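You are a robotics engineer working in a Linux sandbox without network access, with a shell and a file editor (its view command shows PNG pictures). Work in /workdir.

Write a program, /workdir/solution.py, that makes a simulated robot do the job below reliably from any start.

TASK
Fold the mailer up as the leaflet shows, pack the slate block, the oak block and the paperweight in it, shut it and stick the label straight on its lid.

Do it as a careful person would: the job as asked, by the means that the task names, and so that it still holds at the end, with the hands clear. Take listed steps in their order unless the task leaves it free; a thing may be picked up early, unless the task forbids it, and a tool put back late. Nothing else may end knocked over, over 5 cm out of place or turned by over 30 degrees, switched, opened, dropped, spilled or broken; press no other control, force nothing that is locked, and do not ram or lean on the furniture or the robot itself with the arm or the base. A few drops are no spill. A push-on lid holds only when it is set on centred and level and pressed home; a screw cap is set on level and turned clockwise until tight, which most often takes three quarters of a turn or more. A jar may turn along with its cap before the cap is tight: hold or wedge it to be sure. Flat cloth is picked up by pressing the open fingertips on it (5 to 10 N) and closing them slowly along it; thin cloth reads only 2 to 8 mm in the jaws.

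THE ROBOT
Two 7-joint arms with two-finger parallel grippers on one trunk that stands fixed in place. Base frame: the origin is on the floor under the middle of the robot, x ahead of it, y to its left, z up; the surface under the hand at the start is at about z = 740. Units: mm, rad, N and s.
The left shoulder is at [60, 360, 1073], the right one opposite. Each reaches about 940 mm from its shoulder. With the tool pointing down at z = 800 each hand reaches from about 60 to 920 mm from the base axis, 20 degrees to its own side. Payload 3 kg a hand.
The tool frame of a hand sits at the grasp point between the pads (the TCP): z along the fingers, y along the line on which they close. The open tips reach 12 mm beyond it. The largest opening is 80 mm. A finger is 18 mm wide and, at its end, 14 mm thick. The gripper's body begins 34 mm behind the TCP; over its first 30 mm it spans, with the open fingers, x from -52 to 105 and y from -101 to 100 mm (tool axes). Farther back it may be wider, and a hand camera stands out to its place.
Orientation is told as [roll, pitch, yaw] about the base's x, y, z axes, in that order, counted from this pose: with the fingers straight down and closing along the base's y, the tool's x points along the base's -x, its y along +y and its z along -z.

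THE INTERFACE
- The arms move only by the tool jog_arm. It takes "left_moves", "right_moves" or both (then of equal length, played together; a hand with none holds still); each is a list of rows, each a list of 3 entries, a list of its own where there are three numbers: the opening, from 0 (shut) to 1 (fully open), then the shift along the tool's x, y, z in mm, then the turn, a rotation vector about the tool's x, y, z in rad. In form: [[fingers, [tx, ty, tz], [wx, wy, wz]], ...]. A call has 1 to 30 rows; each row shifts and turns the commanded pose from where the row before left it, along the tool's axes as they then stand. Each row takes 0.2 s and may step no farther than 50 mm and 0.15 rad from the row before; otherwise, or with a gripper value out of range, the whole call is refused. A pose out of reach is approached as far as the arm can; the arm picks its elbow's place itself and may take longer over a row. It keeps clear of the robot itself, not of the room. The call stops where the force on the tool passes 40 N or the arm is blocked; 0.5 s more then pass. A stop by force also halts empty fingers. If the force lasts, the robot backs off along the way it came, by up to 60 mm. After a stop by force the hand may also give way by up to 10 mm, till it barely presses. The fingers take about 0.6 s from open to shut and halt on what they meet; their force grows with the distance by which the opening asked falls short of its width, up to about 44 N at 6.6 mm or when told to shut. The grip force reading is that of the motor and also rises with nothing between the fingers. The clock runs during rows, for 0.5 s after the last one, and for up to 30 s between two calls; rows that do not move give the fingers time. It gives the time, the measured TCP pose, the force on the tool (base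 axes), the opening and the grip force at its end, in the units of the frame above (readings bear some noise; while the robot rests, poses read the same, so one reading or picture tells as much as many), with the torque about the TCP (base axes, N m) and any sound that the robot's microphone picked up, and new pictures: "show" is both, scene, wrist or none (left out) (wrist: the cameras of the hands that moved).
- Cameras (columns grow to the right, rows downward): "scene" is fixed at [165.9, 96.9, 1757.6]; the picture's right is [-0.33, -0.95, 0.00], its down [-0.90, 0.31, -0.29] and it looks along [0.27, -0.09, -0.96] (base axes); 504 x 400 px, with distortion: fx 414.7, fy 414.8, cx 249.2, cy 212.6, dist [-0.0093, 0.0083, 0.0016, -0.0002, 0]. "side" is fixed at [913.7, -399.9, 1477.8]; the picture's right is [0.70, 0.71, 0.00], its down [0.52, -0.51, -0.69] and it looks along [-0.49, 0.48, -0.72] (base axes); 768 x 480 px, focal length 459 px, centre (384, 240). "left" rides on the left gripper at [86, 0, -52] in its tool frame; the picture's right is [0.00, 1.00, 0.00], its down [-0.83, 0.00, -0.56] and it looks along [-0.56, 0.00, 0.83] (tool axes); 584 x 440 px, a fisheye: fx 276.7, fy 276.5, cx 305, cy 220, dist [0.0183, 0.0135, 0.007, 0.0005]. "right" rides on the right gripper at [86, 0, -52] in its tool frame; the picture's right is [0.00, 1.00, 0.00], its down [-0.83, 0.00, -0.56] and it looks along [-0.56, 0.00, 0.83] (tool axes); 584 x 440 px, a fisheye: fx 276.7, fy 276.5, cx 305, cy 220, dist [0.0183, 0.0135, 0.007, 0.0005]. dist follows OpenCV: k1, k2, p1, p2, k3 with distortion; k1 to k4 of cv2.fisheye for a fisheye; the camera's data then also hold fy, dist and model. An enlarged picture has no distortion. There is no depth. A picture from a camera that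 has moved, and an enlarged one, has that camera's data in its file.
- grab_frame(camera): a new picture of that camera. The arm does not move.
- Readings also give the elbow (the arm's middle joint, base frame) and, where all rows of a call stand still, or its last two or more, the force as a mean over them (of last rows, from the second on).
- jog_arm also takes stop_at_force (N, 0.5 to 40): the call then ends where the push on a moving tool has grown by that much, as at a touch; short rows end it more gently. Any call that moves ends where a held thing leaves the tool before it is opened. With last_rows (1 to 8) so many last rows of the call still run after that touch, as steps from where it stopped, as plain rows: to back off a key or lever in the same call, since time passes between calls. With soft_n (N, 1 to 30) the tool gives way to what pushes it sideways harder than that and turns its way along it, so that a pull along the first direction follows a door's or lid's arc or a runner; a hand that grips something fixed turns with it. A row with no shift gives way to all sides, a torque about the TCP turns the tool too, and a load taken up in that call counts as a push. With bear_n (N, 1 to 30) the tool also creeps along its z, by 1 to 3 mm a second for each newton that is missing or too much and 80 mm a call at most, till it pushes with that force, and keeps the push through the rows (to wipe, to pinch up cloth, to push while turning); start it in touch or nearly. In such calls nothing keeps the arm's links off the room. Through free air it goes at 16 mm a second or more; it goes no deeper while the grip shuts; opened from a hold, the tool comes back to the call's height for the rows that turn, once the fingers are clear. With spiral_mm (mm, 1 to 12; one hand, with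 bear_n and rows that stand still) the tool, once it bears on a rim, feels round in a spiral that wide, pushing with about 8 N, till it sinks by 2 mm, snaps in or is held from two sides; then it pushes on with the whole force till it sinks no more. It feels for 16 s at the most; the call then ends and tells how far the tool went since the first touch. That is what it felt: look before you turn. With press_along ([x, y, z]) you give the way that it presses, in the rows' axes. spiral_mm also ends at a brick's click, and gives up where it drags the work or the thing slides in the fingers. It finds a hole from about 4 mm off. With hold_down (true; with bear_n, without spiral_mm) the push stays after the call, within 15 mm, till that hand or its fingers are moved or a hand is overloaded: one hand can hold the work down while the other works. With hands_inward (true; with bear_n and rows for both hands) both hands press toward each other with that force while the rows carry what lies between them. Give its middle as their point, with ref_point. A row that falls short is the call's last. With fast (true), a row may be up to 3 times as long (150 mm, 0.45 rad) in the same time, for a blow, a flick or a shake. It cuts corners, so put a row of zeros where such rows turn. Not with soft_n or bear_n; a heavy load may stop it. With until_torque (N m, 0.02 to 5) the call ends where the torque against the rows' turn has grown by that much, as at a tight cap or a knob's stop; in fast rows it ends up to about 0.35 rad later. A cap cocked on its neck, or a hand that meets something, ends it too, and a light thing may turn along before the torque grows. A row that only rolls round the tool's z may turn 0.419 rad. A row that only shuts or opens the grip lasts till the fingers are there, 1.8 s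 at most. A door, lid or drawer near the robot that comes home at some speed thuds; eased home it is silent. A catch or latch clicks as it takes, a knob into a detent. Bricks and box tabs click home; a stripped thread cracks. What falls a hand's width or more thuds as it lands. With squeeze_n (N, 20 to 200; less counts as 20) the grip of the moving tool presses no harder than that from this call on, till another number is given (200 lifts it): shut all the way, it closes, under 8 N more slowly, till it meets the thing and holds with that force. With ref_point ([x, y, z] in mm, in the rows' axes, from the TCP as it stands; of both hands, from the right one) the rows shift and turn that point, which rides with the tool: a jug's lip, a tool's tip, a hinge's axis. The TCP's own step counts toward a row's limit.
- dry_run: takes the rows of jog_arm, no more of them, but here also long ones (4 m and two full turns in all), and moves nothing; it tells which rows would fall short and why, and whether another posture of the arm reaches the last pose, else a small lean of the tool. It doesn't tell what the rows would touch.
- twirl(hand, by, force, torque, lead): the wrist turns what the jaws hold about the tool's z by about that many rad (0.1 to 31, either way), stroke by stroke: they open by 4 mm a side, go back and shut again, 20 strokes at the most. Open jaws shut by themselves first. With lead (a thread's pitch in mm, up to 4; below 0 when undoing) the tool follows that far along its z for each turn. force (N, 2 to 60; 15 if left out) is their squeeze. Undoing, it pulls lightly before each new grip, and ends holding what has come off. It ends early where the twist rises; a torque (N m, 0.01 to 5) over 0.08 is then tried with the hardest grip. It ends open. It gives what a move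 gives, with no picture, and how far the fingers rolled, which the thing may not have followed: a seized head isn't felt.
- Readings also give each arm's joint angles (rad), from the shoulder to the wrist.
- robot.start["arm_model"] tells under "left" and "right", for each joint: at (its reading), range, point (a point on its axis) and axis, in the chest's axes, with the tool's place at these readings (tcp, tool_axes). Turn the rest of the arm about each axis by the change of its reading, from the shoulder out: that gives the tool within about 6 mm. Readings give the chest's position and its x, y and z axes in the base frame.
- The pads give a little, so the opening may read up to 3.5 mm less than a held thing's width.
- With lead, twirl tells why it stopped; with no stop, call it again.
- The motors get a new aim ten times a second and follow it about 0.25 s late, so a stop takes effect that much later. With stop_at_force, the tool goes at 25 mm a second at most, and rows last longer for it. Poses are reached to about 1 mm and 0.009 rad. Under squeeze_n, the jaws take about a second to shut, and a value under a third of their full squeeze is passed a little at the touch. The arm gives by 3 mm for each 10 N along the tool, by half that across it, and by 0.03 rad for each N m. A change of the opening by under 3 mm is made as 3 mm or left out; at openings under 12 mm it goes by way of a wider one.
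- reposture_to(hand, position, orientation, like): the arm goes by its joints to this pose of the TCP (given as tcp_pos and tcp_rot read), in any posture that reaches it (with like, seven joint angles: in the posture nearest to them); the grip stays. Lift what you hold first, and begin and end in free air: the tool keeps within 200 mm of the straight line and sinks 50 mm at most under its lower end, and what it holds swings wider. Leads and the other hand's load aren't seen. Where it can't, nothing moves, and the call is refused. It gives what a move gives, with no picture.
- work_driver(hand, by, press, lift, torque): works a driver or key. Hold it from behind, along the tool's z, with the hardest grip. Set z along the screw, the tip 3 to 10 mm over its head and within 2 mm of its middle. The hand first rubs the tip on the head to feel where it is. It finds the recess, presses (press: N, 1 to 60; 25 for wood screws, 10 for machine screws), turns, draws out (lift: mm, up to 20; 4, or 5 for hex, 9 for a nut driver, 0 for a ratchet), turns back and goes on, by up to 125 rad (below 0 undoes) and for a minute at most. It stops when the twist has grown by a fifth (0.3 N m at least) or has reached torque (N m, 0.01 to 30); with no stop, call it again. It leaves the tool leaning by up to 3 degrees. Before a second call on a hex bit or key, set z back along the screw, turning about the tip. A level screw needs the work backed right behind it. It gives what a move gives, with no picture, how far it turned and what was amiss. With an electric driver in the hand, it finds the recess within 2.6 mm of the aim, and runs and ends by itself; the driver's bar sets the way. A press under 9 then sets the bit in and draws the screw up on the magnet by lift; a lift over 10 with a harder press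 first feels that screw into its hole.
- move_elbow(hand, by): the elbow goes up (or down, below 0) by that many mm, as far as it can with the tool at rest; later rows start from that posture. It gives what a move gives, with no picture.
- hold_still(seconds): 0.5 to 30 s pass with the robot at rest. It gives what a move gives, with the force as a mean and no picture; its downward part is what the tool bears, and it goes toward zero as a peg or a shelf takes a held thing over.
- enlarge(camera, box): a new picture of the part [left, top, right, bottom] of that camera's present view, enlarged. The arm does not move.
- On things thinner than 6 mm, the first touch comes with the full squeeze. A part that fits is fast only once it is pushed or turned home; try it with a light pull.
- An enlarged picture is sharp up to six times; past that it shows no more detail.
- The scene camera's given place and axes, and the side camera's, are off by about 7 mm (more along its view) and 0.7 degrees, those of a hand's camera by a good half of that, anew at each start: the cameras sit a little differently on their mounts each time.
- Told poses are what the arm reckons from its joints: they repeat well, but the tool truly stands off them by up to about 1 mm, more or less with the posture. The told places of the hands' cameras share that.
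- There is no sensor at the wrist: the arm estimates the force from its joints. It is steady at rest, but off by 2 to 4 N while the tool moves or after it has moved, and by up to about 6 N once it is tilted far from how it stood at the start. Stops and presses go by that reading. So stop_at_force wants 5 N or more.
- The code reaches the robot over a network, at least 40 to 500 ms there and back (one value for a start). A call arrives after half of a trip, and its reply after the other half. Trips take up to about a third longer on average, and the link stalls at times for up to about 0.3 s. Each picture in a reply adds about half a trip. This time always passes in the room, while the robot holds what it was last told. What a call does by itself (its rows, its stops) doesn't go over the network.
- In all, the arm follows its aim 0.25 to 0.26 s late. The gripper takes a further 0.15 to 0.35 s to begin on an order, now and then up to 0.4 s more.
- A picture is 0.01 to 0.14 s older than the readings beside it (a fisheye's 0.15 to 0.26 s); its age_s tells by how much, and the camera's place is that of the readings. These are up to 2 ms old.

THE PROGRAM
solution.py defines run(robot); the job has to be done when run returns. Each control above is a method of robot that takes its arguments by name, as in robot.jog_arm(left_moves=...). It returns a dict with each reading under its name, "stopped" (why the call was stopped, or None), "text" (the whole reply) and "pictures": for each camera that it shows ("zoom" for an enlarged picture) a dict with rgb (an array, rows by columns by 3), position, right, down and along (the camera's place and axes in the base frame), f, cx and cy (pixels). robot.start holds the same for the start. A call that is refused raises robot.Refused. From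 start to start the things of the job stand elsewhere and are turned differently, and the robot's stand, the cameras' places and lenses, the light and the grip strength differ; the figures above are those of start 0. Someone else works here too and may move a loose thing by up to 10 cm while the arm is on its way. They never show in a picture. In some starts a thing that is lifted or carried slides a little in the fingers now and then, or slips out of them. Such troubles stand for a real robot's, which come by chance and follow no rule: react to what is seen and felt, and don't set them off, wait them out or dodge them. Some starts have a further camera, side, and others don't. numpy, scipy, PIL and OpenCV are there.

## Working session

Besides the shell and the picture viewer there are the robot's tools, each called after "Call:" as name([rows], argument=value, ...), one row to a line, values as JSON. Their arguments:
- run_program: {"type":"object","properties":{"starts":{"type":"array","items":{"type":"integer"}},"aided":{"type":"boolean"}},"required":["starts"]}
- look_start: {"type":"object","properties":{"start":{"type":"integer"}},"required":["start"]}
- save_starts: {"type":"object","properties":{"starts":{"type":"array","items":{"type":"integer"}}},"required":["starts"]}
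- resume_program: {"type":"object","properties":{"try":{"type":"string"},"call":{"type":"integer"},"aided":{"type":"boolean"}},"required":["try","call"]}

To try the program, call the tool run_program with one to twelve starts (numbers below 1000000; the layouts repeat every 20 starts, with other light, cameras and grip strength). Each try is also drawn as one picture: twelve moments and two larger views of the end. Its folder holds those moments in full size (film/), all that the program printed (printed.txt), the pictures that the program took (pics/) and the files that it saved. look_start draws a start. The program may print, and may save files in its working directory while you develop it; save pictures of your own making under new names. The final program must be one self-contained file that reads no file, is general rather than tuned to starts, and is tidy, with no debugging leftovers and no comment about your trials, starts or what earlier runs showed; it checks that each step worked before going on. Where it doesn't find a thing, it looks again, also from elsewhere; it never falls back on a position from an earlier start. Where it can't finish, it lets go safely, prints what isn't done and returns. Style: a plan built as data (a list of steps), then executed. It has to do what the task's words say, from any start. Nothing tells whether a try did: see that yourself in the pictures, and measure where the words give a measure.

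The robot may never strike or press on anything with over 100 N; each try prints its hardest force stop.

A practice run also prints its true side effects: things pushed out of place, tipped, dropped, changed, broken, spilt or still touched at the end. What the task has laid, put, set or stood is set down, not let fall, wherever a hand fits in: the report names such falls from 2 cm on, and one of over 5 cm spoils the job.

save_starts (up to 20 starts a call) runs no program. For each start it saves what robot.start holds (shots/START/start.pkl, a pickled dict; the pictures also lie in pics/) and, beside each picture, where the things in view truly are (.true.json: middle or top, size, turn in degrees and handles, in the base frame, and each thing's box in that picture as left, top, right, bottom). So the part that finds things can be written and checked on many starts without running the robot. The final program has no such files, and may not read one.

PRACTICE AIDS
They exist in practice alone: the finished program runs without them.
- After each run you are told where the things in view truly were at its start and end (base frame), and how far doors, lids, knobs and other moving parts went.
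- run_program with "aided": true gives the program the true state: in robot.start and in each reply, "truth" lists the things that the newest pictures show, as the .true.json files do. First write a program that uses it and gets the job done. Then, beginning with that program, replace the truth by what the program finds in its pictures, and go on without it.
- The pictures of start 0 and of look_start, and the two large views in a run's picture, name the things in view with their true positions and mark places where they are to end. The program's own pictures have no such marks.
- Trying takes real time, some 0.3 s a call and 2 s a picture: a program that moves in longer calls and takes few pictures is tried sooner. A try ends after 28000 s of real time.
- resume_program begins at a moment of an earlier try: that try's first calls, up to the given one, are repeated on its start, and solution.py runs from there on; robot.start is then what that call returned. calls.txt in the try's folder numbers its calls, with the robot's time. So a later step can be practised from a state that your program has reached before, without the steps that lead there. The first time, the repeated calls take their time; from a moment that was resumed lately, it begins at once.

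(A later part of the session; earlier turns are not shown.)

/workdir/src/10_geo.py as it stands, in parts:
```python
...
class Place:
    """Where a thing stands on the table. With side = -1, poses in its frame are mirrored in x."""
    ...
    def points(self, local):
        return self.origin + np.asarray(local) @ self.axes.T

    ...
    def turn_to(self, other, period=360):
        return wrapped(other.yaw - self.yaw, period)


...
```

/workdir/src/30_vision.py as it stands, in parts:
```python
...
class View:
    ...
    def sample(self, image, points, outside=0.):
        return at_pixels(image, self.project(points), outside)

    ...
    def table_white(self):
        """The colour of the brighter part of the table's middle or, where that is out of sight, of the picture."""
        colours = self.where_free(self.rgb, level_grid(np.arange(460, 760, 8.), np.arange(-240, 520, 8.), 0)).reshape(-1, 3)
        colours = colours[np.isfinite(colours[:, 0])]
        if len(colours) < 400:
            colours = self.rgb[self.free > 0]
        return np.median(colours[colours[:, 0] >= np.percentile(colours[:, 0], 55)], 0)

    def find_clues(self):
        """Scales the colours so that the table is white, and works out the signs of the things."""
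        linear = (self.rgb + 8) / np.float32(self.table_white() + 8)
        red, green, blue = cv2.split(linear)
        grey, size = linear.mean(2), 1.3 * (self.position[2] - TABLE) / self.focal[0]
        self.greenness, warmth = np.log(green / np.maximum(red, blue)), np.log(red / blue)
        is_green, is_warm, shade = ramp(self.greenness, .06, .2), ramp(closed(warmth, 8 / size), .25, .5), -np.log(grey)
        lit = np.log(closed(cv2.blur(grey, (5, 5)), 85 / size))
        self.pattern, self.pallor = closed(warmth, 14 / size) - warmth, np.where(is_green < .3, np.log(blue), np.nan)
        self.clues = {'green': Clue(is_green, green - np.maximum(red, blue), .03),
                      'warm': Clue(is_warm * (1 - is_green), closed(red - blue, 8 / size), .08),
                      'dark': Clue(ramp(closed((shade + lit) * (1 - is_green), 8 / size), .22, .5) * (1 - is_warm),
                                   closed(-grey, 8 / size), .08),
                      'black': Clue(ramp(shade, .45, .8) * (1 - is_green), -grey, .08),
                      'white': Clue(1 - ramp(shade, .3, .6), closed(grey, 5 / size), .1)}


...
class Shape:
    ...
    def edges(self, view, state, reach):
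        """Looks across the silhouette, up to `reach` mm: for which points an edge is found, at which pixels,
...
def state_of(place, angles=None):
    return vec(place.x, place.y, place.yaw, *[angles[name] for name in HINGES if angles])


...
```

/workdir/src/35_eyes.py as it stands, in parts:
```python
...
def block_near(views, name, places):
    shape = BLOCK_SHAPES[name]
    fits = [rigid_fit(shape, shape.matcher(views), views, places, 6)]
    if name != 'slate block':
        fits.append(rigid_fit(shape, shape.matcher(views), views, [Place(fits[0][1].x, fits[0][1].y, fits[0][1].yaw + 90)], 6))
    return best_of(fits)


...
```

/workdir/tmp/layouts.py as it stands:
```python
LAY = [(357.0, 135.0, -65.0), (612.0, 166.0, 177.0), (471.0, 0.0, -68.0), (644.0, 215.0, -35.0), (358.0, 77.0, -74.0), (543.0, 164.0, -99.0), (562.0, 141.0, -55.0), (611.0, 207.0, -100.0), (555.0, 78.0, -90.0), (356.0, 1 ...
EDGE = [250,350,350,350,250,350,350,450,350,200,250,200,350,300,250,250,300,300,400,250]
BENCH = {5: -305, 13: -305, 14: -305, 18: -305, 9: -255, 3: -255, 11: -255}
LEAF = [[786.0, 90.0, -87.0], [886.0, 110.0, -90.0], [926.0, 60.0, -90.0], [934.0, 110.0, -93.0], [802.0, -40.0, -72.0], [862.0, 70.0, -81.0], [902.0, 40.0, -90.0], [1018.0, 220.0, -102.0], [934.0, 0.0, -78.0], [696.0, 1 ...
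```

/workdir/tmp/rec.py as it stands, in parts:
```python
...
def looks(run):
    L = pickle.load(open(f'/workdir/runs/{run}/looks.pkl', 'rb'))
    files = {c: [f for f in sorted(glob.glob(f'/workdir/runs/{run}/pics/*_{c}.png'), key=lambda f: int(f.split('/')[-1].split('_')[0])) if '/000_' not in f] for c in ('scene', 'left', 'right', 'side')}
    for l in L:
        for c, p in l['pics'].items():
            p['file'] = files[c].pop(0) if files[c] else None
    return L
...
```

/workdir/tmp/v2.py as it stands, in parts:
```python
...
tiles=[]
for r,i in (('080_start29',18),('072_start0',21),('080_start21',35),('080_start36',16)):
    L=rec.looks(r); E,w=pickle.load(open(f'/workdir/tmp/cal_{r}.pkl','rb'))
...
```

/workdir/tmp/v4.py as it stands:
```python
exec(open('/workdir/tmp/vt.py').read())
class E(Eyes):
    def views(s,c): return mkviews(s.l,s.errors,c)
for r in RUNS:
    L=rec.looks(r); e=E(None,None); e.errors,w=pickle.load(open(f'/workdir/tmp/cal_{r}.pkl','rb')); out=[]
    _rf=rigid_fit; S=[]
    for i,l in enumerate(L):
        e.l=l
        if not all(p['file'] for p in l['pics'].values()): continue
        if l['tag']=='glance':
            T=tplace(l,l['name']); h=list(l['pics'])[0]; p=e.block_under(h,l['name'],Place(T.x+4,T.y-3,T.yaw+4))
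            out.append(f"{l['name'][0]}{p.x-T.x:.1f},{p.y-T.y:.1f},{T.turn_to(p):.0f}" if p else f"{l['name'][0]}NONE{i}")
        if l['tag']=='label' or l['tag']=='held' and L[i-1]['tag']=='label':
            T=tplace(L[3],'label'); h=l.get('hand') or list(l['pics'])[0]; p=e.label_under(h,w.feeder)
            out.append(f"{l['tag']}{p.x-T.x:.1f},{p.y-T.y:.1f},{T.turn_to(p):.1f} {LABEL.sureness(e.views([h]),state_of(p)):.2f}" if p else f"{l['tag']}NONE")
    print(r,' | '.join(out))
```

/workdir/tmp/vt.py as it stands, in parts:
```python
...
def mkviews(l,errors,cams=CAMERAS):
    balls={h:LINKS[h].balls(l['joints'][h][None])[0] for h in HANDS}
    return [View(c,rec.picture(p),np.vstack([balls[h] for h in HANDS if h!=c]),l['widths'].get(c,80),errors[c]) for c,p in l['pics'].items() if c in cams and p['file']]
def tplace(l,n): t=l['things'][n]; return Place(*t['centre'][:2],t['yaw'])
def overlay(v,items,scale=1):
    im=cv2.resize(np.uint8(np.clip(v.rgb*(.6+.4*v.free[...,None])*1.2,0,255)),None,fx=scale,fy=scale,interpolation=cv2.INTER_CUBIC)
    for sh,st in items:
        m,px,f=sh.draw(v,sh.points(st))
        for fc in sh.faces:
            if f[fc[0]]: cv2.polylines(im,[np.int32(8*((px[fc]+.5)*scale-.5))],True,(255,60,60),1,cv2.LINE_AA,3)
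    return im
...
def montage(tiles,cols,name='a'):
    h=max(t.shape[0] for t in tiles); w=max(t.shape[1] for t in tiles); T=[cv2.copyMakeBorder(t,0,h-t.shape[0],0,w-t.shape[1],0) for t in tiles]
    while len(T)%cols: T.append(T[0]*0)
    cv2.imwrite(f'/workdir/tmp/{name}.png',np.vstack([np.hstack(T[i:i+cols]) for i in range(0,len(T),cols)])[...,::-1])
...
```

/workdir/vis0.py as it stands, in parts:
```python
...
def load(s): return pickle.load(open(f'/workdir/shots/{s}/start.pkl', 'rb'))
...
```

```bash
cd /workdir && cat src/25_arms.py src/45_pack.py src/60_job.py tmp/vt.py tmp/dev4.py
```

```text
# ================================================================ moving the arms

class Arms:
    """Moves the hands through poses given in the base frame, and keeps the latest readings."""

    def __init__(self, robot):
        self.robot, self.last = robot, robot.start
        self.aim = {hand: (*self.pose(hand), FULL if self.width(hand) > 78 else self.width(hand)) for hand in HANDS}
        self.heard = ''

    def pose(self, hand):
        return vec(*self.last[hand + '_tcp_pos']), Rotation.from_euler('xyz', self.last[hand + '_tcp_rot']).as_matrix() @ DOWN

    def push(self, hand):
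        return -vec(*self.last[hand + '_wrist_force'])

    def width(self, hand):
        return self.last[hand + '_gripper_width']

    def holds(self, hand):
        return self.aim[hand][2] == 0 and self.width(hand) > .8

    def joints(self):
        return {hand: vec(*self.last[hand + '_joint angles']) for hand in HANDS}

    def call(self, name, **arguments):
        try:
            self.last = {**self.last, **getattr(self.robot, name)(**arguments)}
        except self.robot.Refused as refusal:
            raise Setback(f'{name} was refused: {refusal}')
        self.heard += ' '.join(line for line in self.last['text'].split('\n') if 'heard' in line)

    def take_pose_as_aim(self, *hands):
        for hand in hands:
            self.aim[hand] = (*self.pose(hand), self.aim[hand][2])

    def go(self, paths, speed=45., turn=.145, **options):
        """Plays the paths. Returns whether a touch that was asked for ended them."""
        rows = in_step(self.aim, paths, speed, turn)
        while rows:
            moves = {hand + '_moves': [] for hand in paths}
            for row in rows[:30]:
                for hand, (p, R, opening) in row.items():
                    start, axes, _ = self.aim[hand]
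                    moves[hand + '_moves'].append([float(np.clip(opening / FULL, 0, 1)), (axes.T @ (p - start)).tolist(),
                                                   Rotation.from_matrix(axes.T @ R).as_rotvec().tolist()])
                self.aim.update(row)
            self.call('jog_arm', **moves, **options)
            stop = self.last['stopped']
            if stop or 'out of reach' in self.last['text']:
                self.take_pose_as_aim(*paths)
                if stop and 'as much as was asked' in stop:
                    return True
                if not stop or 'left the tool' not in stop:
                    raise Setback(stop or 'a pose was out of reach')
                if not all(path[-1][2] == 0 for path in paths.values()):
                    return self.go({hand: path[-1:] for hand, path in paths.items()}, speed, turn, **options)
                raise Setback('the jaws lost what they held')
            rows = rows[30:]
        return False

    def swing(self, hand, pose, posture):
        """Goes by the joints to a pose in free air."""
        angles = Rotation.from_matrix(pose[1] @ DOWN).as_euler('xyz')
        self.call('reposture_to', hand=hand, position=pose[0].tolist(), orientation=angles.tolist(), like=posture.tolist())
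        if self.last['stopped'] or np.linalg.norm(self.pose(hand)[0] - pose[0]) > 5:
            self.take_pose_as_aim(hand)
            raise Setback(self.last['stopped'] or 'a pose was not reached')
        self.aim[hand] = (*pose[:2], self.aim[hand][2])


# ================================================================ plans for the blocks and the label

CARRY = 140.        # the height at which a block is carried: the hand then clears the lid's wings
ON_RIMS = 35.5      # the height of the hand when its palm lies on the side walls

# The hand is too wide to let a block go nearer than 28 mm to a side wall, so the second one pushes the first aside.
# name: (how far the fingertips reach down its sides, where along the floor it goes down and then where it is left)
PACKING = {'slate block': (8, [-39]), 'oak block': (6, [18, -12]), 'paperweight': (8, [36])}


def block_grasp(world, name, camera):
    """The jaws astride the block, opened as far as its neighbours allow."""
    place, width, R = world.blocks[name], gripped_width(name, camera), attitude(camera)
    others = [block_box(*other) for other in world.blocks.items() if other[0] != name]
    for opening in np.minimum(width + vec(24, 18, 12, 8), FULL):
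        fingers = place.points([R @ (x, y * (opening / 2 + 14), -8) for x in (-9, 0, 9) for y in (-1, 1)])
        if clearance(as_balls(fingers), others) > 4:
            break
    return vec(0, 0, BLOCKS[name][2] + 12 - PACKING[name][0]), R, opening


def gripped_width(name, camera):
    return BLOCKS[name][camera % 180 == 0]


def at_height(pose, z, opening=None):
    return vec(*pose[0][:2], z), pose[1], pose[2] if opening is None else opening


def set_block_down(hand, grasp, height):
    held = opened(grasp, 0)
    return [move(hand, [at_height(held, height), shifted(held, z=25)], 25), move(hand, shifted(held, z=6), 8), Touch(hand, held),
            move(hand, shifted(held, z=.5), 2), move(hand, shifted(grasp, z=.5), 2), move(hand, shifted(grasp, z=40), 15)]


def take_block(world, name, hand, camera, height):
    place, grasp, width = world.blocks[name], block_grasp(world, name, camera), gripped_width(name, camera)
    return [Aloof(place), Reach(hand, at_height(grasp, CARRY), HIGH), Call(lambda job: job.glance_at_block(hand, name)),
            move(hand, shifted(grasp, z=25), 30), move(hand, grasp, 4), *grip(hand, grasp, width - 4, width + 2),
            PutBack(hand, [Within(place), *set_block_down(hand, grasp, height)]), move(hand, at_height(grasp, height, 0), 20)]


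def park_block(world, name, hand, camera, height, spot):
    return [*take_block(world, name, hand, camera, height), Aloof(spot), *set_block_down(hand, block_grasp(world, name, camera), height)]


def pack_block(world, name, hand, camera, height):
    """Brings a block in from the front and lowers it as far as the hand goes in."""
    def over(x, z, opening=0, y=-6):
        return vec(x, y, z), attitude(-90), opening

    def is_on_rims(job):
        if not -3 < job.offset[hand][2] < 8:
            raise Setback(f'the {name} did not go in')

    stops, (x, y, _), parted = PACKING[name][1], world.mailer.local(world.blocks[name].origin), BLOCKS[name][1] + 5
    return [*take_block(world, name, hand, camera, height), Aloof(world.mailer),
            move(hand, [over(x, height, y=min(y, -60)), over(stops[0], height, y=-60)], 25), Within(world.mailer),
            move(hand, [over(stops[0], CARRY, y=-30), over(stops[0], 105)], 25),
            move(hand, over(stops[0], ON_RIMS + 8), 8), Touch(hand, over(stops[0], ON_RIMS)), Call(is_on_rims),
            move(hand, [over(x, ON_RIMS + 1.5) for x in stops], 4), move(hand, over(stops[-1], ON_RIMS + 1.5, parted), 4),
            move(hand, over(stops[-1], 110, parted), 15)]


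LABEL_PADS = rot(X, 45) @ attitude(0)


def peel_label(hand, R):
    """The lower pad bends the label's free end up along its arc, so that the jaws can shut on it clear of the feeder."""
    def pad(y, z, opening):
        lower = LABEL_PADS @ vec(0, finger_towards(LABEL_PADS, -Z) * opening / 2, -3)
        return vec(0, y - LABEL_LENGTH / 2, FEEDER_TOP + z) - lower, R, opening

    return [Reach(hand, pad(-40, 70, 30), 200), Call(lambda job: job.glance_at_label(hand)), move(hand, pad(-24, 30, 30), 20),
            move(hand, [pad(-24, -5, 30), pad(0, -5, 30)], 8),
            move(hand, [pad(*at, 30) for at in ((0, 2), (1.5, 9), (6, 18))], 2), *grip(hand, pad(6, 18, 30), 0, 1.5),
            move(hand, pad(40, 85, 0), 4), move(hand, pad(0, 150, 0), 15), Call(lambda job: job.check_feeder(hand))]


def lay_label(hand, R, presser, x, bearing):
    """Lowers the label far end first, pins that end and lets the near end go."""
    def held(slope, length, opening=0):
        along = vec(0, -np.cos(np.radians(slope)), np.sin(np.radians(slope)))
        return vec(x, 42, 69.5) + length * along + 3 * LABEL_PADS[:, 2], R, opening

    pin, parted = tip_at(vec(x, 26, 69), -Z, attitude(bearing, 45, bearing), 16), shifted(held(18, 82, 16), 0, 5.6, 5.6)
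    return [Reach(hand, shifted(held(49, 85), z=30), 200),
            move(hand, [held(*at) for at in ((49, 85), (44, 85), (35, 84.5), (25, 83), (18, 82))], 4),
            Reach(presser, backed(pin, 40), 200), move(presser, shifted(pin, z=8), 8), *bear_down(presser, pin, 10),
            move(hand, parted, 4), move(hand, shifted(parted, y=-32), 2), move(hand, backed(shifted(parted, y=-36), 90), 15),
            let_up(presser, pin), move(presser, backed(pin, 120), 25)]


def stick_label(world, side, worker, holder, skew, slew):
    """`skew` and `slew` turn the pinning and the carrying hand aside, for the sake of their arms."""
    R, bearing = LABEL_PADS @ rot(Y, slew), 90 + skew * side * (1 if holder == 'left' else -1)
    return [Aloof(world.feeder.seen_from(side)), *peel_label(worker, R),
            Within(world.mailer.seen_from(side)), *lay_label(worker, R, holder, 15 * side, bearing)]


def press_label(world, hand, bearing):
    dabs = [tip_at(vec(0, y, 68 + .03 * y), -Z, attitude(bearing, 10, bearing), 16) for y in (17, 1, -15, -31, 33)]
    return [Within(world.label), Reach(hand, shifted(dabs[0], z=25), HIGH),
            *[step for dab in dabs for step in (move(hand, shifted(dab, z=7), 8), *bear_down(hand, dab, 9), move(hand, shifted(dab, z=7), 5))]]


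REST = {'left': (vec(430, 320, 320), attitude(150), FULL), 'right': (vec(430, -290, 320), attitude(215), FULL)}


# ================================================================ carrying plans out

class Job:
    ATTEMPTS = 5

    def __init__(self, robot):
        self.arms = Arms(robot)
        self.linkages = {hand: Linkage(robot.start, hand) for hand in HANDS}
        self.planner, self.eyes = Planner(self.arms, self.linkages), Eyes(self.arms, self.linkages)
        self.world, self.frame, self.posture, self.put_backs = None, BASE, None, {}
        self.offset, self.tare = ({hand: np.zeros(3) for hand in HANDS} for _ in range(2))

    def undone(self):
        return [(stage, task) for stage in JOB for task in stage.tasks if not self.world or not task.done(self.world)]

    def work(self):
        """Looks, does the first task that is not yet done, and looks again, till none is left."""
        self.world, attempts = self.eyes.survey(self), Counter()
        while self.undone():
            stage, task = self.undone()[0]
            plan = self.planner.next_plan(self.world, stage)
            if not plan:
                raise Setback(f'found no way to {task.name}')
            attempts[task.name, plan.name] += 1
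            if attempts[task.name, plan.name] > self.ATTEMPTS:
                raise Setback(f'could not {plan.name}')
            try:
                self.execute(plan.steps, plan.postures)
                likely, other = plan.outcome, self.world
            except Setback:
                self.planner.failures[plan.name, plan.way] += 1
                self.let_go()
                likely, other = self.world, plan.outcome
            self.go_to_lookouts(likely)
            self.world = self.eyes.look(self, likely, other)

    def execute(self, steps, postures=None):
        self.put_backs = {}
        for index, step in enumerate(steps):
            self.posture = postures.get(index) if postures else None
            getattr(self, type(step).__name__.lower())(*step)

    def let_go(self):
        """Draws the empty hands back, sets down what the others hold, and draws them back too."""
        def withdraw(hand):
            clear = opened(self.arms.aim[hand], max(self.arms.aim[hand][2], min(self.arms.width(hand) + 8, FULL)))
            for pose, speed in ((clear, 5), (backed(clear, 60), 10), (raised_to(backed(clear, 60), HIGH), 25)):
                self.arms.go({hand: [pose]}, speed)

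        loaded = {hand: (frame, steps) for hand, (frame, steps) in self.put_backs.items() if self.arms.holds(hand)}
        for hand in sorted(HANDS, key=self.arms.holds):
            for _ in range(3):
                try:
                    if hand in loaded:
                        self.frame, steps = loaded.pop(hand)
                        self.execute(steps)
                    if self.arms.aim[hand][0][2] < TABLE + HIGH - 1:
                        withdraw(hand)
                    break
                except Setback:
                    continue

    def go_to_lookouts(self, world, roll=0):
        poses = {hand: lookout(hand, world.mailer, roll) for hand in HANDS}
        steps = [Within(BASE), *[Reach(hand, pose, HIGH) for hand, pose in poses.items()
                                 if np.linalg.norm(self.arms.aim[hand][0] - BASE.points(pose[0])) > 20
                                 or abs(self.arms.aim[hand][1] - pose[1]).max() > .3]]
        postures = Rehearsal(steps, self.arms.aim).choose(self.linkages, self.arms.joints(), world.fixtures(), cKDTree(np.zeros((1, 3))))[1]
        if not postures:
            raise Setback('a hand could not get out of the way')
        self.execute(steps, postures)

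    # ------------------------------------------------------------ one method for each kind of step

    def within(self, place):
        self.frame = place

    aloof = within

    def reach(self, hand, pose, height):
        goal, now = self.frame.pose(pose), self.arms.aim[hand]
        self.offset[hand] = np.zeros(3)
        if now[0][2] < TABLE + height - 1:
            self.arms.go({hand: [raised_to(now, height)]})
        for posture in self.linkages[hand].stations(self.arms.joints()[hand], self.posture):
            tcp, tool = self.linkages[hand].forward(posture[None])[:2]
            self.arms.swing(hand, (tcp[0], tool[0]), posture)
        self.arms.swing(hand, raised_to(goal, height), self.posture)
        if goal[0][2] < TABLE + height - 1 or abs(goal[2] - now[2]) > 1:
            easing = [shifted(goal, z=z) for z in (60, 35, 15, 0) if z == 0 or goal[0][2] + z < TABLE + height]
            self.arms.go({hand: [raised_to(goal, height), *easing]})

    def move(self, paths, speed, options=()):
        return self.arms.go({hand: [self.frame.pose(shifted(pose, *self.offset[hand])) for pose in path]
                             for hand, path in paths.items()}, speed, **dict(options))

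    def touch(self, hand, pose):
        self.tare[hand] = self.push(hand)
        if not self.move({hand: [shifted(pose, z=-8)]}, 2.5, {'stop_at_force': 5}):
            raise Setback(f'the {hand} hand felt nothing under it')
        self.offset[hand][2] = self.frame.local(self.arms.pose(hand)[0])[2] - pose[0][2]

    def press(self, hand, force):
        for _ in range(4):
            lack = force - (self.push(hand) - self.tare[hand])
            if abs(lack).max() > 2.5:
                step = self.frame.axes @ np.clip(lack / (5, 5, 3), -5, 5)
                self.arms.go({hand: [shifted(self.arms.aim[hand], *step)]}, 2)

    def wait(self, seconds):
        self.arms.call('hold_still', seconds=seconds)

    def call(self, function):
        function(self)

    def putback(self, hand, steps):
        self.put_backs[hand] = self.frame, steps

    # ------------------------------------------------------------ for the steps that sense

    def push(self, hand):
        return self.arms.push(hand) @ self.frame.axes

    def glance_at_block(self, hand, name):
        """Looks at the block from just above it, and aims at where it is now."""
        seen = self.eyes.block_under(hand, name, self.frame)
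        if seen:
            self.world = replace(self.world, blocks={**self.world.blocks, name: seen})
        if not seen or seen.distance(self.frame) > 12 or abs(self.frame.turn_to(seen)) > 12:
            raise Setback(f'the {name} is not where it was')
        self.frame = seen

    def glance_at_label(self, hand):
        seen = self.eyes.label_under(hand, self.frame)
        if not seen or seen.distance(self.frame) > 20 or abs(self.frame.turn_to(seen)) > 10:
            self.world = replace(self.world, feeder=NOWHERE)
            raise Setback('the label is not where it was')
        self.frame = seen.seen_from(self.frame.side)

    def check_feeder(self, hand):
        if self.eyes.label_under(hand, self.frame):
            raise Setback('the label stayed on the feeder')


def run(robot):
    job = Job(robot)
    try:
        job.work()
    except Setback as setback:
        job.let_go()
        print(f'Stopped: {setback}. Not done:', ', '.join(task.name for _, task in job.undone()))
"""vision test bench"""
import sys, glob, time, os; sys.path.insert(0,'/workdir'); sys.path.insert(0,'/workdir/tmp'); import vis0, rec
exec(''.join(open(f).read() for f in sorted(glob.glob('/workdir/src/[1-6]*.py')))); exec(open('/workdir/tmp/layouts.py').read()); exec(open('/workdir/tmp/model.py').read())
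import pickle; cv2.setNumThreads(1)
np.set_printoptions(precision=1, suppress=True, linewidth=220)
src=open('/workdir/tmp/dev3.py').read(); exec(src[src.index('SHORT ='):src.index('LOG = open')])
S0=vis0.load(0); LINKS={h:Linkage(S0,h) for h in HANDS}
def mkviews(l,errors,cams=CAMERAS):
    balls={h:LINKS[h].balls(l['joints'][h][None])[0] for h in HANDS}
    return [View(c,rec.picture(p),np.vstack([balls[h] for h in HANDS if h!=c]),l['widths'].get(c,80),errors[c]) for c,p in l['pics'].items() if c in cams and p['file']]
def tplace(l,n): t=l['things'][n]; return Place(*t['centre'][:2],t['yaw'])
def overlay(v,items,scale=1):
    im=cv2.resize(np.uint8(np.clip(v.rgb*(.6+.4*v.free[...,None])*1.2,0,255)),None,fx=scale,fy=scale,interpolation=cv2.INTER_CUBIC)
    for sh,st in items:
        m,px,f=sh.draw(v,sh.points(st))
        for fc in sh.faces:
            if f[fc[0]]: cv2.polylines(im,[np.int32(8*((px[fc]+.5)*scale-.5))],True,(255,60,60),1,cv2.LINE_AA,3)
    return im
def crop(v,items,centre,mm,size=300):
    sc=size/(mm/v.pixel_size(centre)); im=overlay(v,items,sc); c=(v.project(centre)+.5)*sc
    return cv2.getRectSubPix(im,(size,size),tuple(map(float,c)))
def montage(tiles,cols,name='a'):
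    h=max(t.shape[0] for t in tiles); w=max(t.shape[1] for t in tiles); T=[cv2.copyMakeBorder(t,0,h-t.shape[0],0,w-t.shape[1],0) for t in tiles]
    while len(T)%cols: T.append(T[0]*0)
    cv2.imwrite(f'/workdir/tmp/{name}.png',np.vstack([np.hstack(T[i:i+cols]) for i in range(0,len(T),cols)])[...,::-1])
RUNS=[r.split('/')[-2] for r in sorted(glob.glob('/workdir/runs/*/looks.pkl')) if r.split('/')[-2][:3] in ('072','080','084')]


# ---------------------------------------------------------------- development harness (logging only; the truth is never used to act)
np.set_printoptions(precision=1, suppress=True, linewidth=200)
import time, pickle
def things(r):
    t = r.get('truth') or []
    if isinstance(t, dict): t = t['things']
    return {x['name']: x for x in t}
def place_of(t): return Place(*t['centre'][:2], t['yaw'])
SHORT = {'left':'l','right':'r','front':'F','back':'B','wall':'','ear':'e','outer':'O','inner':'I','top':'T','lid':'L','wing':'w','tuck':'K','flap':'','mailer':''}
KEY = {'F': 'front', 'B': 'back', 'L': 'lid', 'K': 'tuck'}
for c, s in (('r', 1), ('l', -1)):
    KEY.update({c + 'Fe': ('front ear', s), c + 'Be': ('back ear', s), c + 'O': ('outer', s), c + 'T': ('rim', s), c + 'I': ('inner', s), c + 'Lw': ('wing', s)})
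YEK = {v: k for k, v in KEY.items()}
def short(r): return {''.join(SHORT.get(w, w) for w in n.split()): x['now'] for n, x in things(r).items() if 'now' in x and n.startswith('mailer')}
def brief(a): return ' '.join(f'{YEK[k]}={v:.0f}' for k, v in a.items() if k in YEK and abs(v) > 2.5 and not (abs(v - 90) < 4 and isinstance(k, tuple) and k[0] != 'wing' and a.get(('inner', k[1]), 0) > 80 and k[0] != 'inner'))
def pl(p): return f'({p.x:.0f},{p.y:.0f},{wrapped(p.yaw):.0f})' if p else None
LOG = open('log.txt', 'w')
def log(*a): print(*a, file=LOG, flush=True)
LOUD = [False]
def say(*a):
    log(*a)
    if LOUD[0]: print(*a)
_call = Arms.call
CALLS, LINK, THINGS, STEP, JOBS, RECORDS = [0], {}, {}, [''], [], []
def call(self, name, **kw):
    before = self.joints(); poses = {h: self.pose(h) for h in HANDS}; CALLS[0] += 1
    try: _call(self, name, **kw)
    except Setback as e: log(f'  {CALLS[0]} {STEP[0]} REFUSED {e}'); raise
    THINGS.update(things(self.last))
    if name == 'grab_frame': return
    for h in HANDS:
        q = np.array(kw['like']) if kw.get('hand') == h and 'like' in kw else None
        if kw.get(h + '_moves') and not self.last['stopped']:
            (p, R), q = poses[h], before[h]
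            for o, d, w in kw[h + '_moves']:
                p = p + R @ d; R = R @ Rotation.from_rotvec(w).as_matrix(); q = LINK[h].follow(q[None], p, R)[0][0]
        if q is not None and abs(q - self.joints()[h]).max() > .3:
            log(f"   DEVIATES {CALLS[0]} {name} {h} from {before[h].round(2).tolist()} model {q.round(2).tolist()} real {self.joints()[h].round(2).tolist()}")
    notes = [l for l in self.last['text'].split('\n') if not l.startswith(('t:', 'left_', 'right_', 'chest', 'stopped in', 'left joints', 'right joints', 'truth', 'picture', 'stops so far')) and l.strip()]
    m = things(self.last).get('mailer'); w = JOBS[0].world; ref = place_of(THINGS['mailer']) if 'mailer' in THINGS else w.mailer if w else BASE
    log(f"  {CALLS[0]} {STEP[0]} {name[:4]} t={self.last['t']:.0f} " + (f"[{brief({KEY[k]: v for k, v in short(self.last).items()})}] m{np.round(m['centre']).astype(int).tolist()},{m['yaw']:.0f},{m['tilt']} " if m else '')
        + ' '.join(f"{h[0]}{np.round(self.push(h)).astype(int).tolist()}w{self.width(h):.0f}" + (f"@{ref.local(self.pose(h)[0]).round(1).tolist()}" if kw.get(h + '_moves') else '') for h in HANDS).replace(', ', ',') + (' NOTE ' + ' / '.join(notes)[:200] if notes else ''))
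Arms.call = call
def execute(self, steps, postures=None):
    self.put_backs = {}
    for index, step in enumerate(steps):
        self.posture = postures.get(index) if postures else None; STEP[0] = f'{index}{type(step).__name__[0]}'
        try: getattr(self, type(step).__name__.lower())(*step)
        except Setback as e:
            say(f'   SETBACK call {CALLS[0]} step {STEP[0]}: {str(e)[:150]}'); raise
Job.execute = execute
_rehearse, _next = Planner.rehearse, Planner.next_plan
WAYS = {}
def rehearse(self, world, task, way, at_least):
    plan = _rehearse(self, world, task, way, at_least); WAYS[id(plan.steps)] = ','.join(str(v)[:1] if isinstance(v, str) else str(v) for v in way.values()); WAYS['n'] = WAYS.get('n', 0) + 1; return plan
def next_plan(self, world, stage):
    pickle.dump(dict(world=plain(world), errors=JOBS[0].eyes.errors), open(f'w{CALLS[0]}.pkl', 'wb'))
    t = time.process_time(); WAYS.clear(); plan = _next(self, world, stage)
    if plan:
        to = pl(plan.outcome.mailer) if plan.name.startswith('slide') else [pl(p) for n, p in plan.outcome.blocks.items() if n in plan.name] if 'aside' in plan.name else ''
        err = ''
        if 'mailer' in THINGS:
            T = place_of(THINGS['mailer']); d = T.local(world.mailer.origin)[:2]
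            if np.hypot(*d) > 2 or abs(T.turn_to(world.mailer)) > 1.2: err = f' ERR{d.round(1).tolist()},{T.turn_to(world.mailer):.1f}'
        say(f"{CALLS[0]} t={self.arms.last['t']:.0f} {pl(world.mailer)}{err} [{brief(world.angles)}] > {plan.name} {to} {WAYS[id(plan.steps)]} m={plan.margin:.0f} ({WAYS['n']}r {time.process_time() - t:.0f}s)")
        if plan.margin < 14:
            class J: arms, linkages = self.arms, self.linkages
            for line in explain(J, plan.steps, plan.postures, world.fixtures(), cKDTree(world.mailer.points(mailer_points(world.angles)))): log('      ', line)
            log('       hands vs boxes', [round(float(clearance(plan.reach, [b]))) for b in world.fixtures()])
    return plan
Planner.rehearse, Planner.next_plan = rehearse, next_plan
def plain(w):
    def p(v): return ('place', v.x, v.y, v.yaw, v is NOWHERE) if isinstance(v, Place) else {k: p(x) for k, x in v.items()} if isinstance(v, dict) else v
    return {k: p(v) for k, v in vars(w).items()}
def unplain(d):
    def p(v): return (NOWHERE if v[4] else Place(*v[1:4])) if isinstance(v, tuple) and v[:1] == ('place',) else {k: p(x) for k, x in v.items()} if isinstance(v, dict) else v
    w = World(**p(d)); w.leaflet = Place(w.leaflet.x, w.leaflet.y, w.leaflet.yaw, lean=LEAFLET_LEAN); return w
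_views, _interpret, _look = Eyes.views, interpret, Eyes.look
def views(self, cameras=CAMERAS):
    pics = {}
    out = []
    for c in cameras:
        out += _views(self, [c]); p = dict(self.arms.last['pictures'][c]); p.pop('rgb', None); p['call'] = CALLS[0]; pics[c] = p
    RECORDS.append(dict(tag='views', pics=pics, joints=self.arms.joints(), widths={h: self.arms.width(h) for h in HANDS}, things=dict(THINGS), errors=dict(self.errors), step=STEP[0], frame=(JOBS[0].frame.x, JOBS[0].frame.y, JOBS[0].frame.yaw)))
    pickle.dump(RECORDS, open('looks.pkl', 'wb'))
    return out
def interpret(views, likely, other, strict):
    RECORDS[-1].update(likely=plain(likely), other=plain(other), count=len(views)); pickle.dump(RECORDS, open('looks.pkl', 'wb'))
    try: w = _interpret(views, likely, other, strict)
    except Setback as e: say(f'   SETBACK look {len(RECORDS) - 1}: {e}'); raise
    log(f'   look {len(RECORDS) - 1}', {n[0]: pl(p) for n, p in w.blocks.items()}, 'feeder', pl(w.feeder), f'filled {w.filled:.0f}', 'label', pl(w.label), {n[0]: pl(place_of(THINGS[n])) for n in (*BLOCKS, 'label') if n in THINGS} or '')
    return w
Eyes.views = views
def noted(name):
    f = getattr(Eyes, name)
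    def g(self, *a):
        seen = f(self, *a); n = a[1] if len(a) > 2 else 'label'
        log(f'   {name} {len(RECORDS) - 1}', pl(a[-1]), '->', pl(seen), pl(place_of(THINGS[n])) if n in THINGS else ''); return seen
    setattr(Eyes, name, g)
noted('block_under'); noted('label_under')
_init = Job.__init__
def init(self, robot):
    if 'arm_model' not in robot.start: robot.start['arm_model'] = pickle.loads(MODEL)
    _init(self, robot); LINK.update(self.linkages); THINGS.update(things(robot.start)); JOBS[:] = [self]
Job.__init__ = init
```

```bash
cd /workdir && cat > tmp/v5.py <<'EOF'
exec(open('/workdir/tmp/vt.py').read())
tiles=[]
for r,i in (('080_start21',6),('080_start23',6),('080_start31',8),('080_start36',10),('084_start44',25)):
    L=rec.looks(r); errors,w=pickle.load(open(f'/workdir/tmp/cal_{r}.pkl','rb')); l=L[i]
    T=tplace(l,l['name']); h=list(l['pics'])[0]; V=mkviews(l,errors,[h]); v=V[0]
    s,p=block_near(V,l['name'],[Place(T.x+4,T.y-3,T.yaw+4)]); sh=BLOCK_SHAPES[l['name']]
    f,_,_,n=sh.edges(v,state_of(p),2)
    print(r,l['name'],round(s,2),round(p.x-T.x,1),round(p.y-T.y,1),round(T.turn_to(p),1),len(f),n,v.table_white(), v.sample(v.rgb,T.points([(0,0,16)])))
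    tiles.append(overlay(v,[(sh,state_of(p))],.6))
    tiles.append(cv2.resize(np.uint8(255*np.dstack([v.clues['warm'].likely]*3)),None,fx=.6,fy=.6))
montage(tiles,4)
EOF
python3 tmp/v5.py
```

```text
080_start21 oak block 0.46 1.3 -2.1 -0.3 34 34 [172.7 167.3 167.1] [[133.2 107.3  95.3]]
080_start23 oak block 0.33 -0.3 1.0 0.1 34 34 [199.  190.8 191.2] [[156.4 126.7 114.1]]
080_start31 oak block 0.38 0.6 2.3 -0.5 34 34 [163.1 143.3 130.9] [[102.9  76.8  64.2]]
080_start36 oak block 0.32 -0.5 -3.9 -0.0 34 34 [158.1 142.8 141.5] [[149.2 118.3 103.4]]
084_start44 oak block 0.42 1.0 -2.1 0.3 34 34 [174.6 167.6 158. ] [[132.1 106.2  89.1]]
```

View /workdir/tmp/a.png

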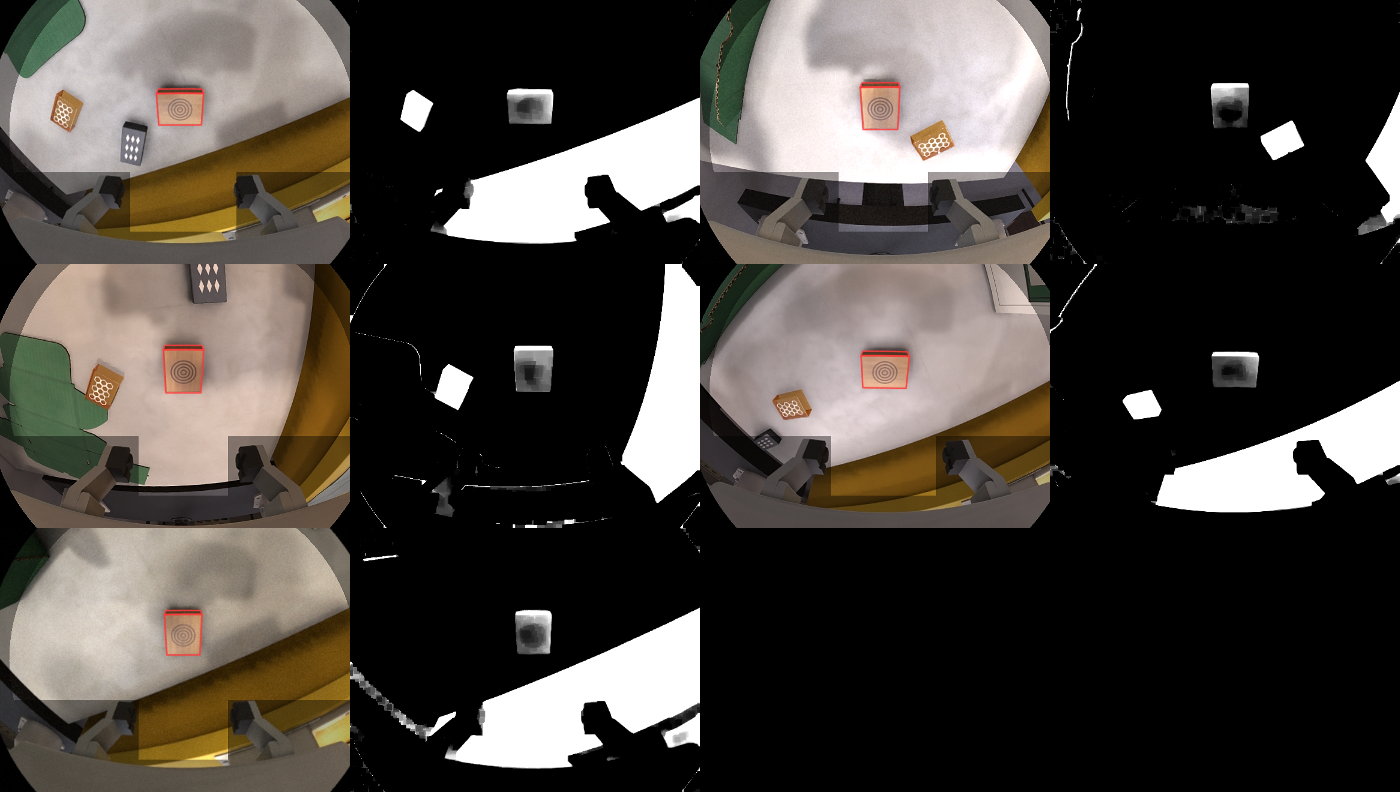

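```bash
cd /workdir && sed -i 's/ramp(closed(warmth, 8 \/ size), .25, .5)/ramp(closed(warmth, 8 \/ size), .15, .36)/' src/30_vision.py && (time python3 tmp/v4.py > tmp/o4.txt 2>&1 &  time python3 tmp/v1.py > tmp/o1.txt 2>&1; wait) 2>&1 | grep real; cat tmp/o4.txt tmp/o1.txt; cat tmp/v1.py
```

```text
real	0m1.019s
real	0m11.944s
072_start0 s2.3,1.5,1 | p0.6,0.9,1 | p1.9,-0.1,1
072_start12 s-0.7,0.6,0 | o-0.9,0.8,0
072_start13 s-0.1,-0.6,-0 | p-1.1,-1.3,-0 | p-0.5,-0.6,0
072_start8 s-2.6,0.1,0 | o-2.8,0.2,-0
080_start21 o1.3,-2.1,-0 | p0.7,-1.9,-0 | s4.1,1.6,0 | s1.5,-0.0,1 | o2.7,-0.2,0 | p1.4,-0.0,-0
080_start23 o-0.3,1.0,0 | p-0.6,0.8,0 | p-0.3,1.6,0
080_start29 s0.3,-0.4,-0 | o0.3,-1.9,-0
080_start31 s0.8,2.5,0 | o0.6,2.3,-1 | p-0.4,0.9,0 | o1.1,2.4,0 | o0.3,3.1,1
080_start36 s-0.3,-2.7,0 | s1.2,-0.5,0 | o-0.5,-3.9,-0 | p-0.2,-1.9,-0 | s-0.1,-2.5,-0 | p0.0,2.0,0 | s0.9,-0.2,0 | o0.4,-1.0,-1 | p1.2,-0.1,-0
084_start22 o0.8,-0.6,1 | s0.8,1.1,-0 | o1.7,0.9,-0 | p1.5,-1.0,0 | label-1.9,-0.0,0.6 0.88 | heldNONE
084_start27 s-0.7,1.5,0 | p-0.6,1.5,-1 | s-0.1,1.2,0 | o0.1,1.2,0 | o-0.4,1.7,0 | o-0.2,0.7,-0 | p-0.9,2.4,-0 | label-1.7,-0.7,0.6 0.92 | heldNONE
084_start33 s-1.7,2.9,-0 | s1.2,-1.0,-1 | p-0.6,3.0,-0 | p-1.2,2.2,-0 | p0.0,0.6,0 | s0.3,0.9,0 | s0.2,0.6,0 | o-0.1,0.8,0 | p-0.7,0.9,0 | label-2.2,-1.1,-0.4 0.89 | heldNONE
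084_start38 o1.6,-0.4,-0 | p-0.6,-1.9,-0 | s-0.2,1.6,-1 | o1.4,0.1,-0 | o-2.2,-1.0,0 | p-2.1,-0.1,0 | label-0.8,0.9,0.3 0.79 | heldNONE
084_start41 o-1.0,-1.0,-0 | p-0.1,-1.6,0 | s1.0,0.0,-0 | o2.0,-0.4,0 | p1.3,-0.8,-0 | label-0.6,2.3,-0.2 0.88 | heldNONE | labelNONE | heldNONE
084_start44 s1.0,1.0,1 | p-1.9,-0.3,0 | s0.3,2.3,1 | s-0.0,-0.6,1 | o1.0,-2.1,0 | p0.5,1.5,-0 | label-1.2,1.8,1.0 0.75 | heldNONE
Traceback (most recent call last):
  File "/workdir/tmp/v1.py", line 3, in <module>
    for r in RUNS[int(sys.argv[1])::2]:
                      ~~~~~~~~^^^
IndexError: list index out of range
exec(open('/workdir/tmp/vt.py').read())
CAL={}
for r in RUNS[int(sys.argv[1])::2]:
    t0=time.time()
    L=rec.looks(r); n=int(r.split('start')[1])%20
    e=Eyes(None,None); E=e.errors
    G=[mkviews(l,E) for l in L[:4]]; V=sum(G,[])
    w0=e.bare_table(G[0]); w=e.bare_table(G[3]); w=e.calibrate(V,w); T=tplace(L[3],'mailer')
    W=without(V,(LEAFLET,w.leaflet)); f=find_feeder(W,w); w=replace(w,feeder=f); F=tplace(L[3],'label')
    B=find_blocks(without(W,(FEEDER,f)),w,{b:[] for b in BLOCKS}); w=replace(w,blocks=B)
    def d(a,b,p=360): return f'{a.x-b.x:.1f},{a.y-b.y:.1f},{b.turn_to(a,p):.1f}' if a else None
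    print(r,'m0',d(w0.mailer,T),'m',d(w.mailer,T),'leaf',d(w.leaflet,Place(*LEAF[n])),'f',d(f,F),f'{FEEDER.sureness(W,state_of(f)):.2f}',[(b[0],d(B.get(b),tplace(L[3],b),180),round(float(speckle(W,tplace(L[3],b))),2)) for b in BLOCKS],f'{time.time()-t0:.0f}s',flush=True)
    pickle.dump((E,w),open(f'/workdir/tmp/cal_{r}.pkl','wb'))
```

```bash
cd /workdir && export OMP_NUM_THREADS=1 OPENBLAS_NUM_THREADS=1; (python3 tmp/v1.py 0 > tmp/o0.txt 2>&1 &  python3 tmp/v1.py 1 > tmp/o1.txt 2>&1; wait); cat tmp/o0.txt tmp/o1.txt
```

```text
Traceback (most recent call last):
  File "/workdir/tmp/v1.py", line 10, in <module>
    B=find_blocks(without(W,(FEEDER,f)),w,{b:[] for b in BLOCKS}); w=replace(w,blocks=B)
  File "<string>", line 949, in find_blocks
  File "<string>", line 927, in block_near
  File "<string>", line 920, in rigid_fit
ValueError: max() iterable argument is empty
Traceback (most recent call last):
  File "/workdir/tmp/v1.py", line 10, in <module>
    B=find_blocks(without(W,(FEEDER,f)),w,{b:[] for b in BLOCKS}); w=replace(w,blocks=B)
  File "<string>", line 949, in find_blocks
  File "<string>", line 927, in block_near
  File "<string>", line 920, in rigid_fit
ValueError: max() iterable argument is empty
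```

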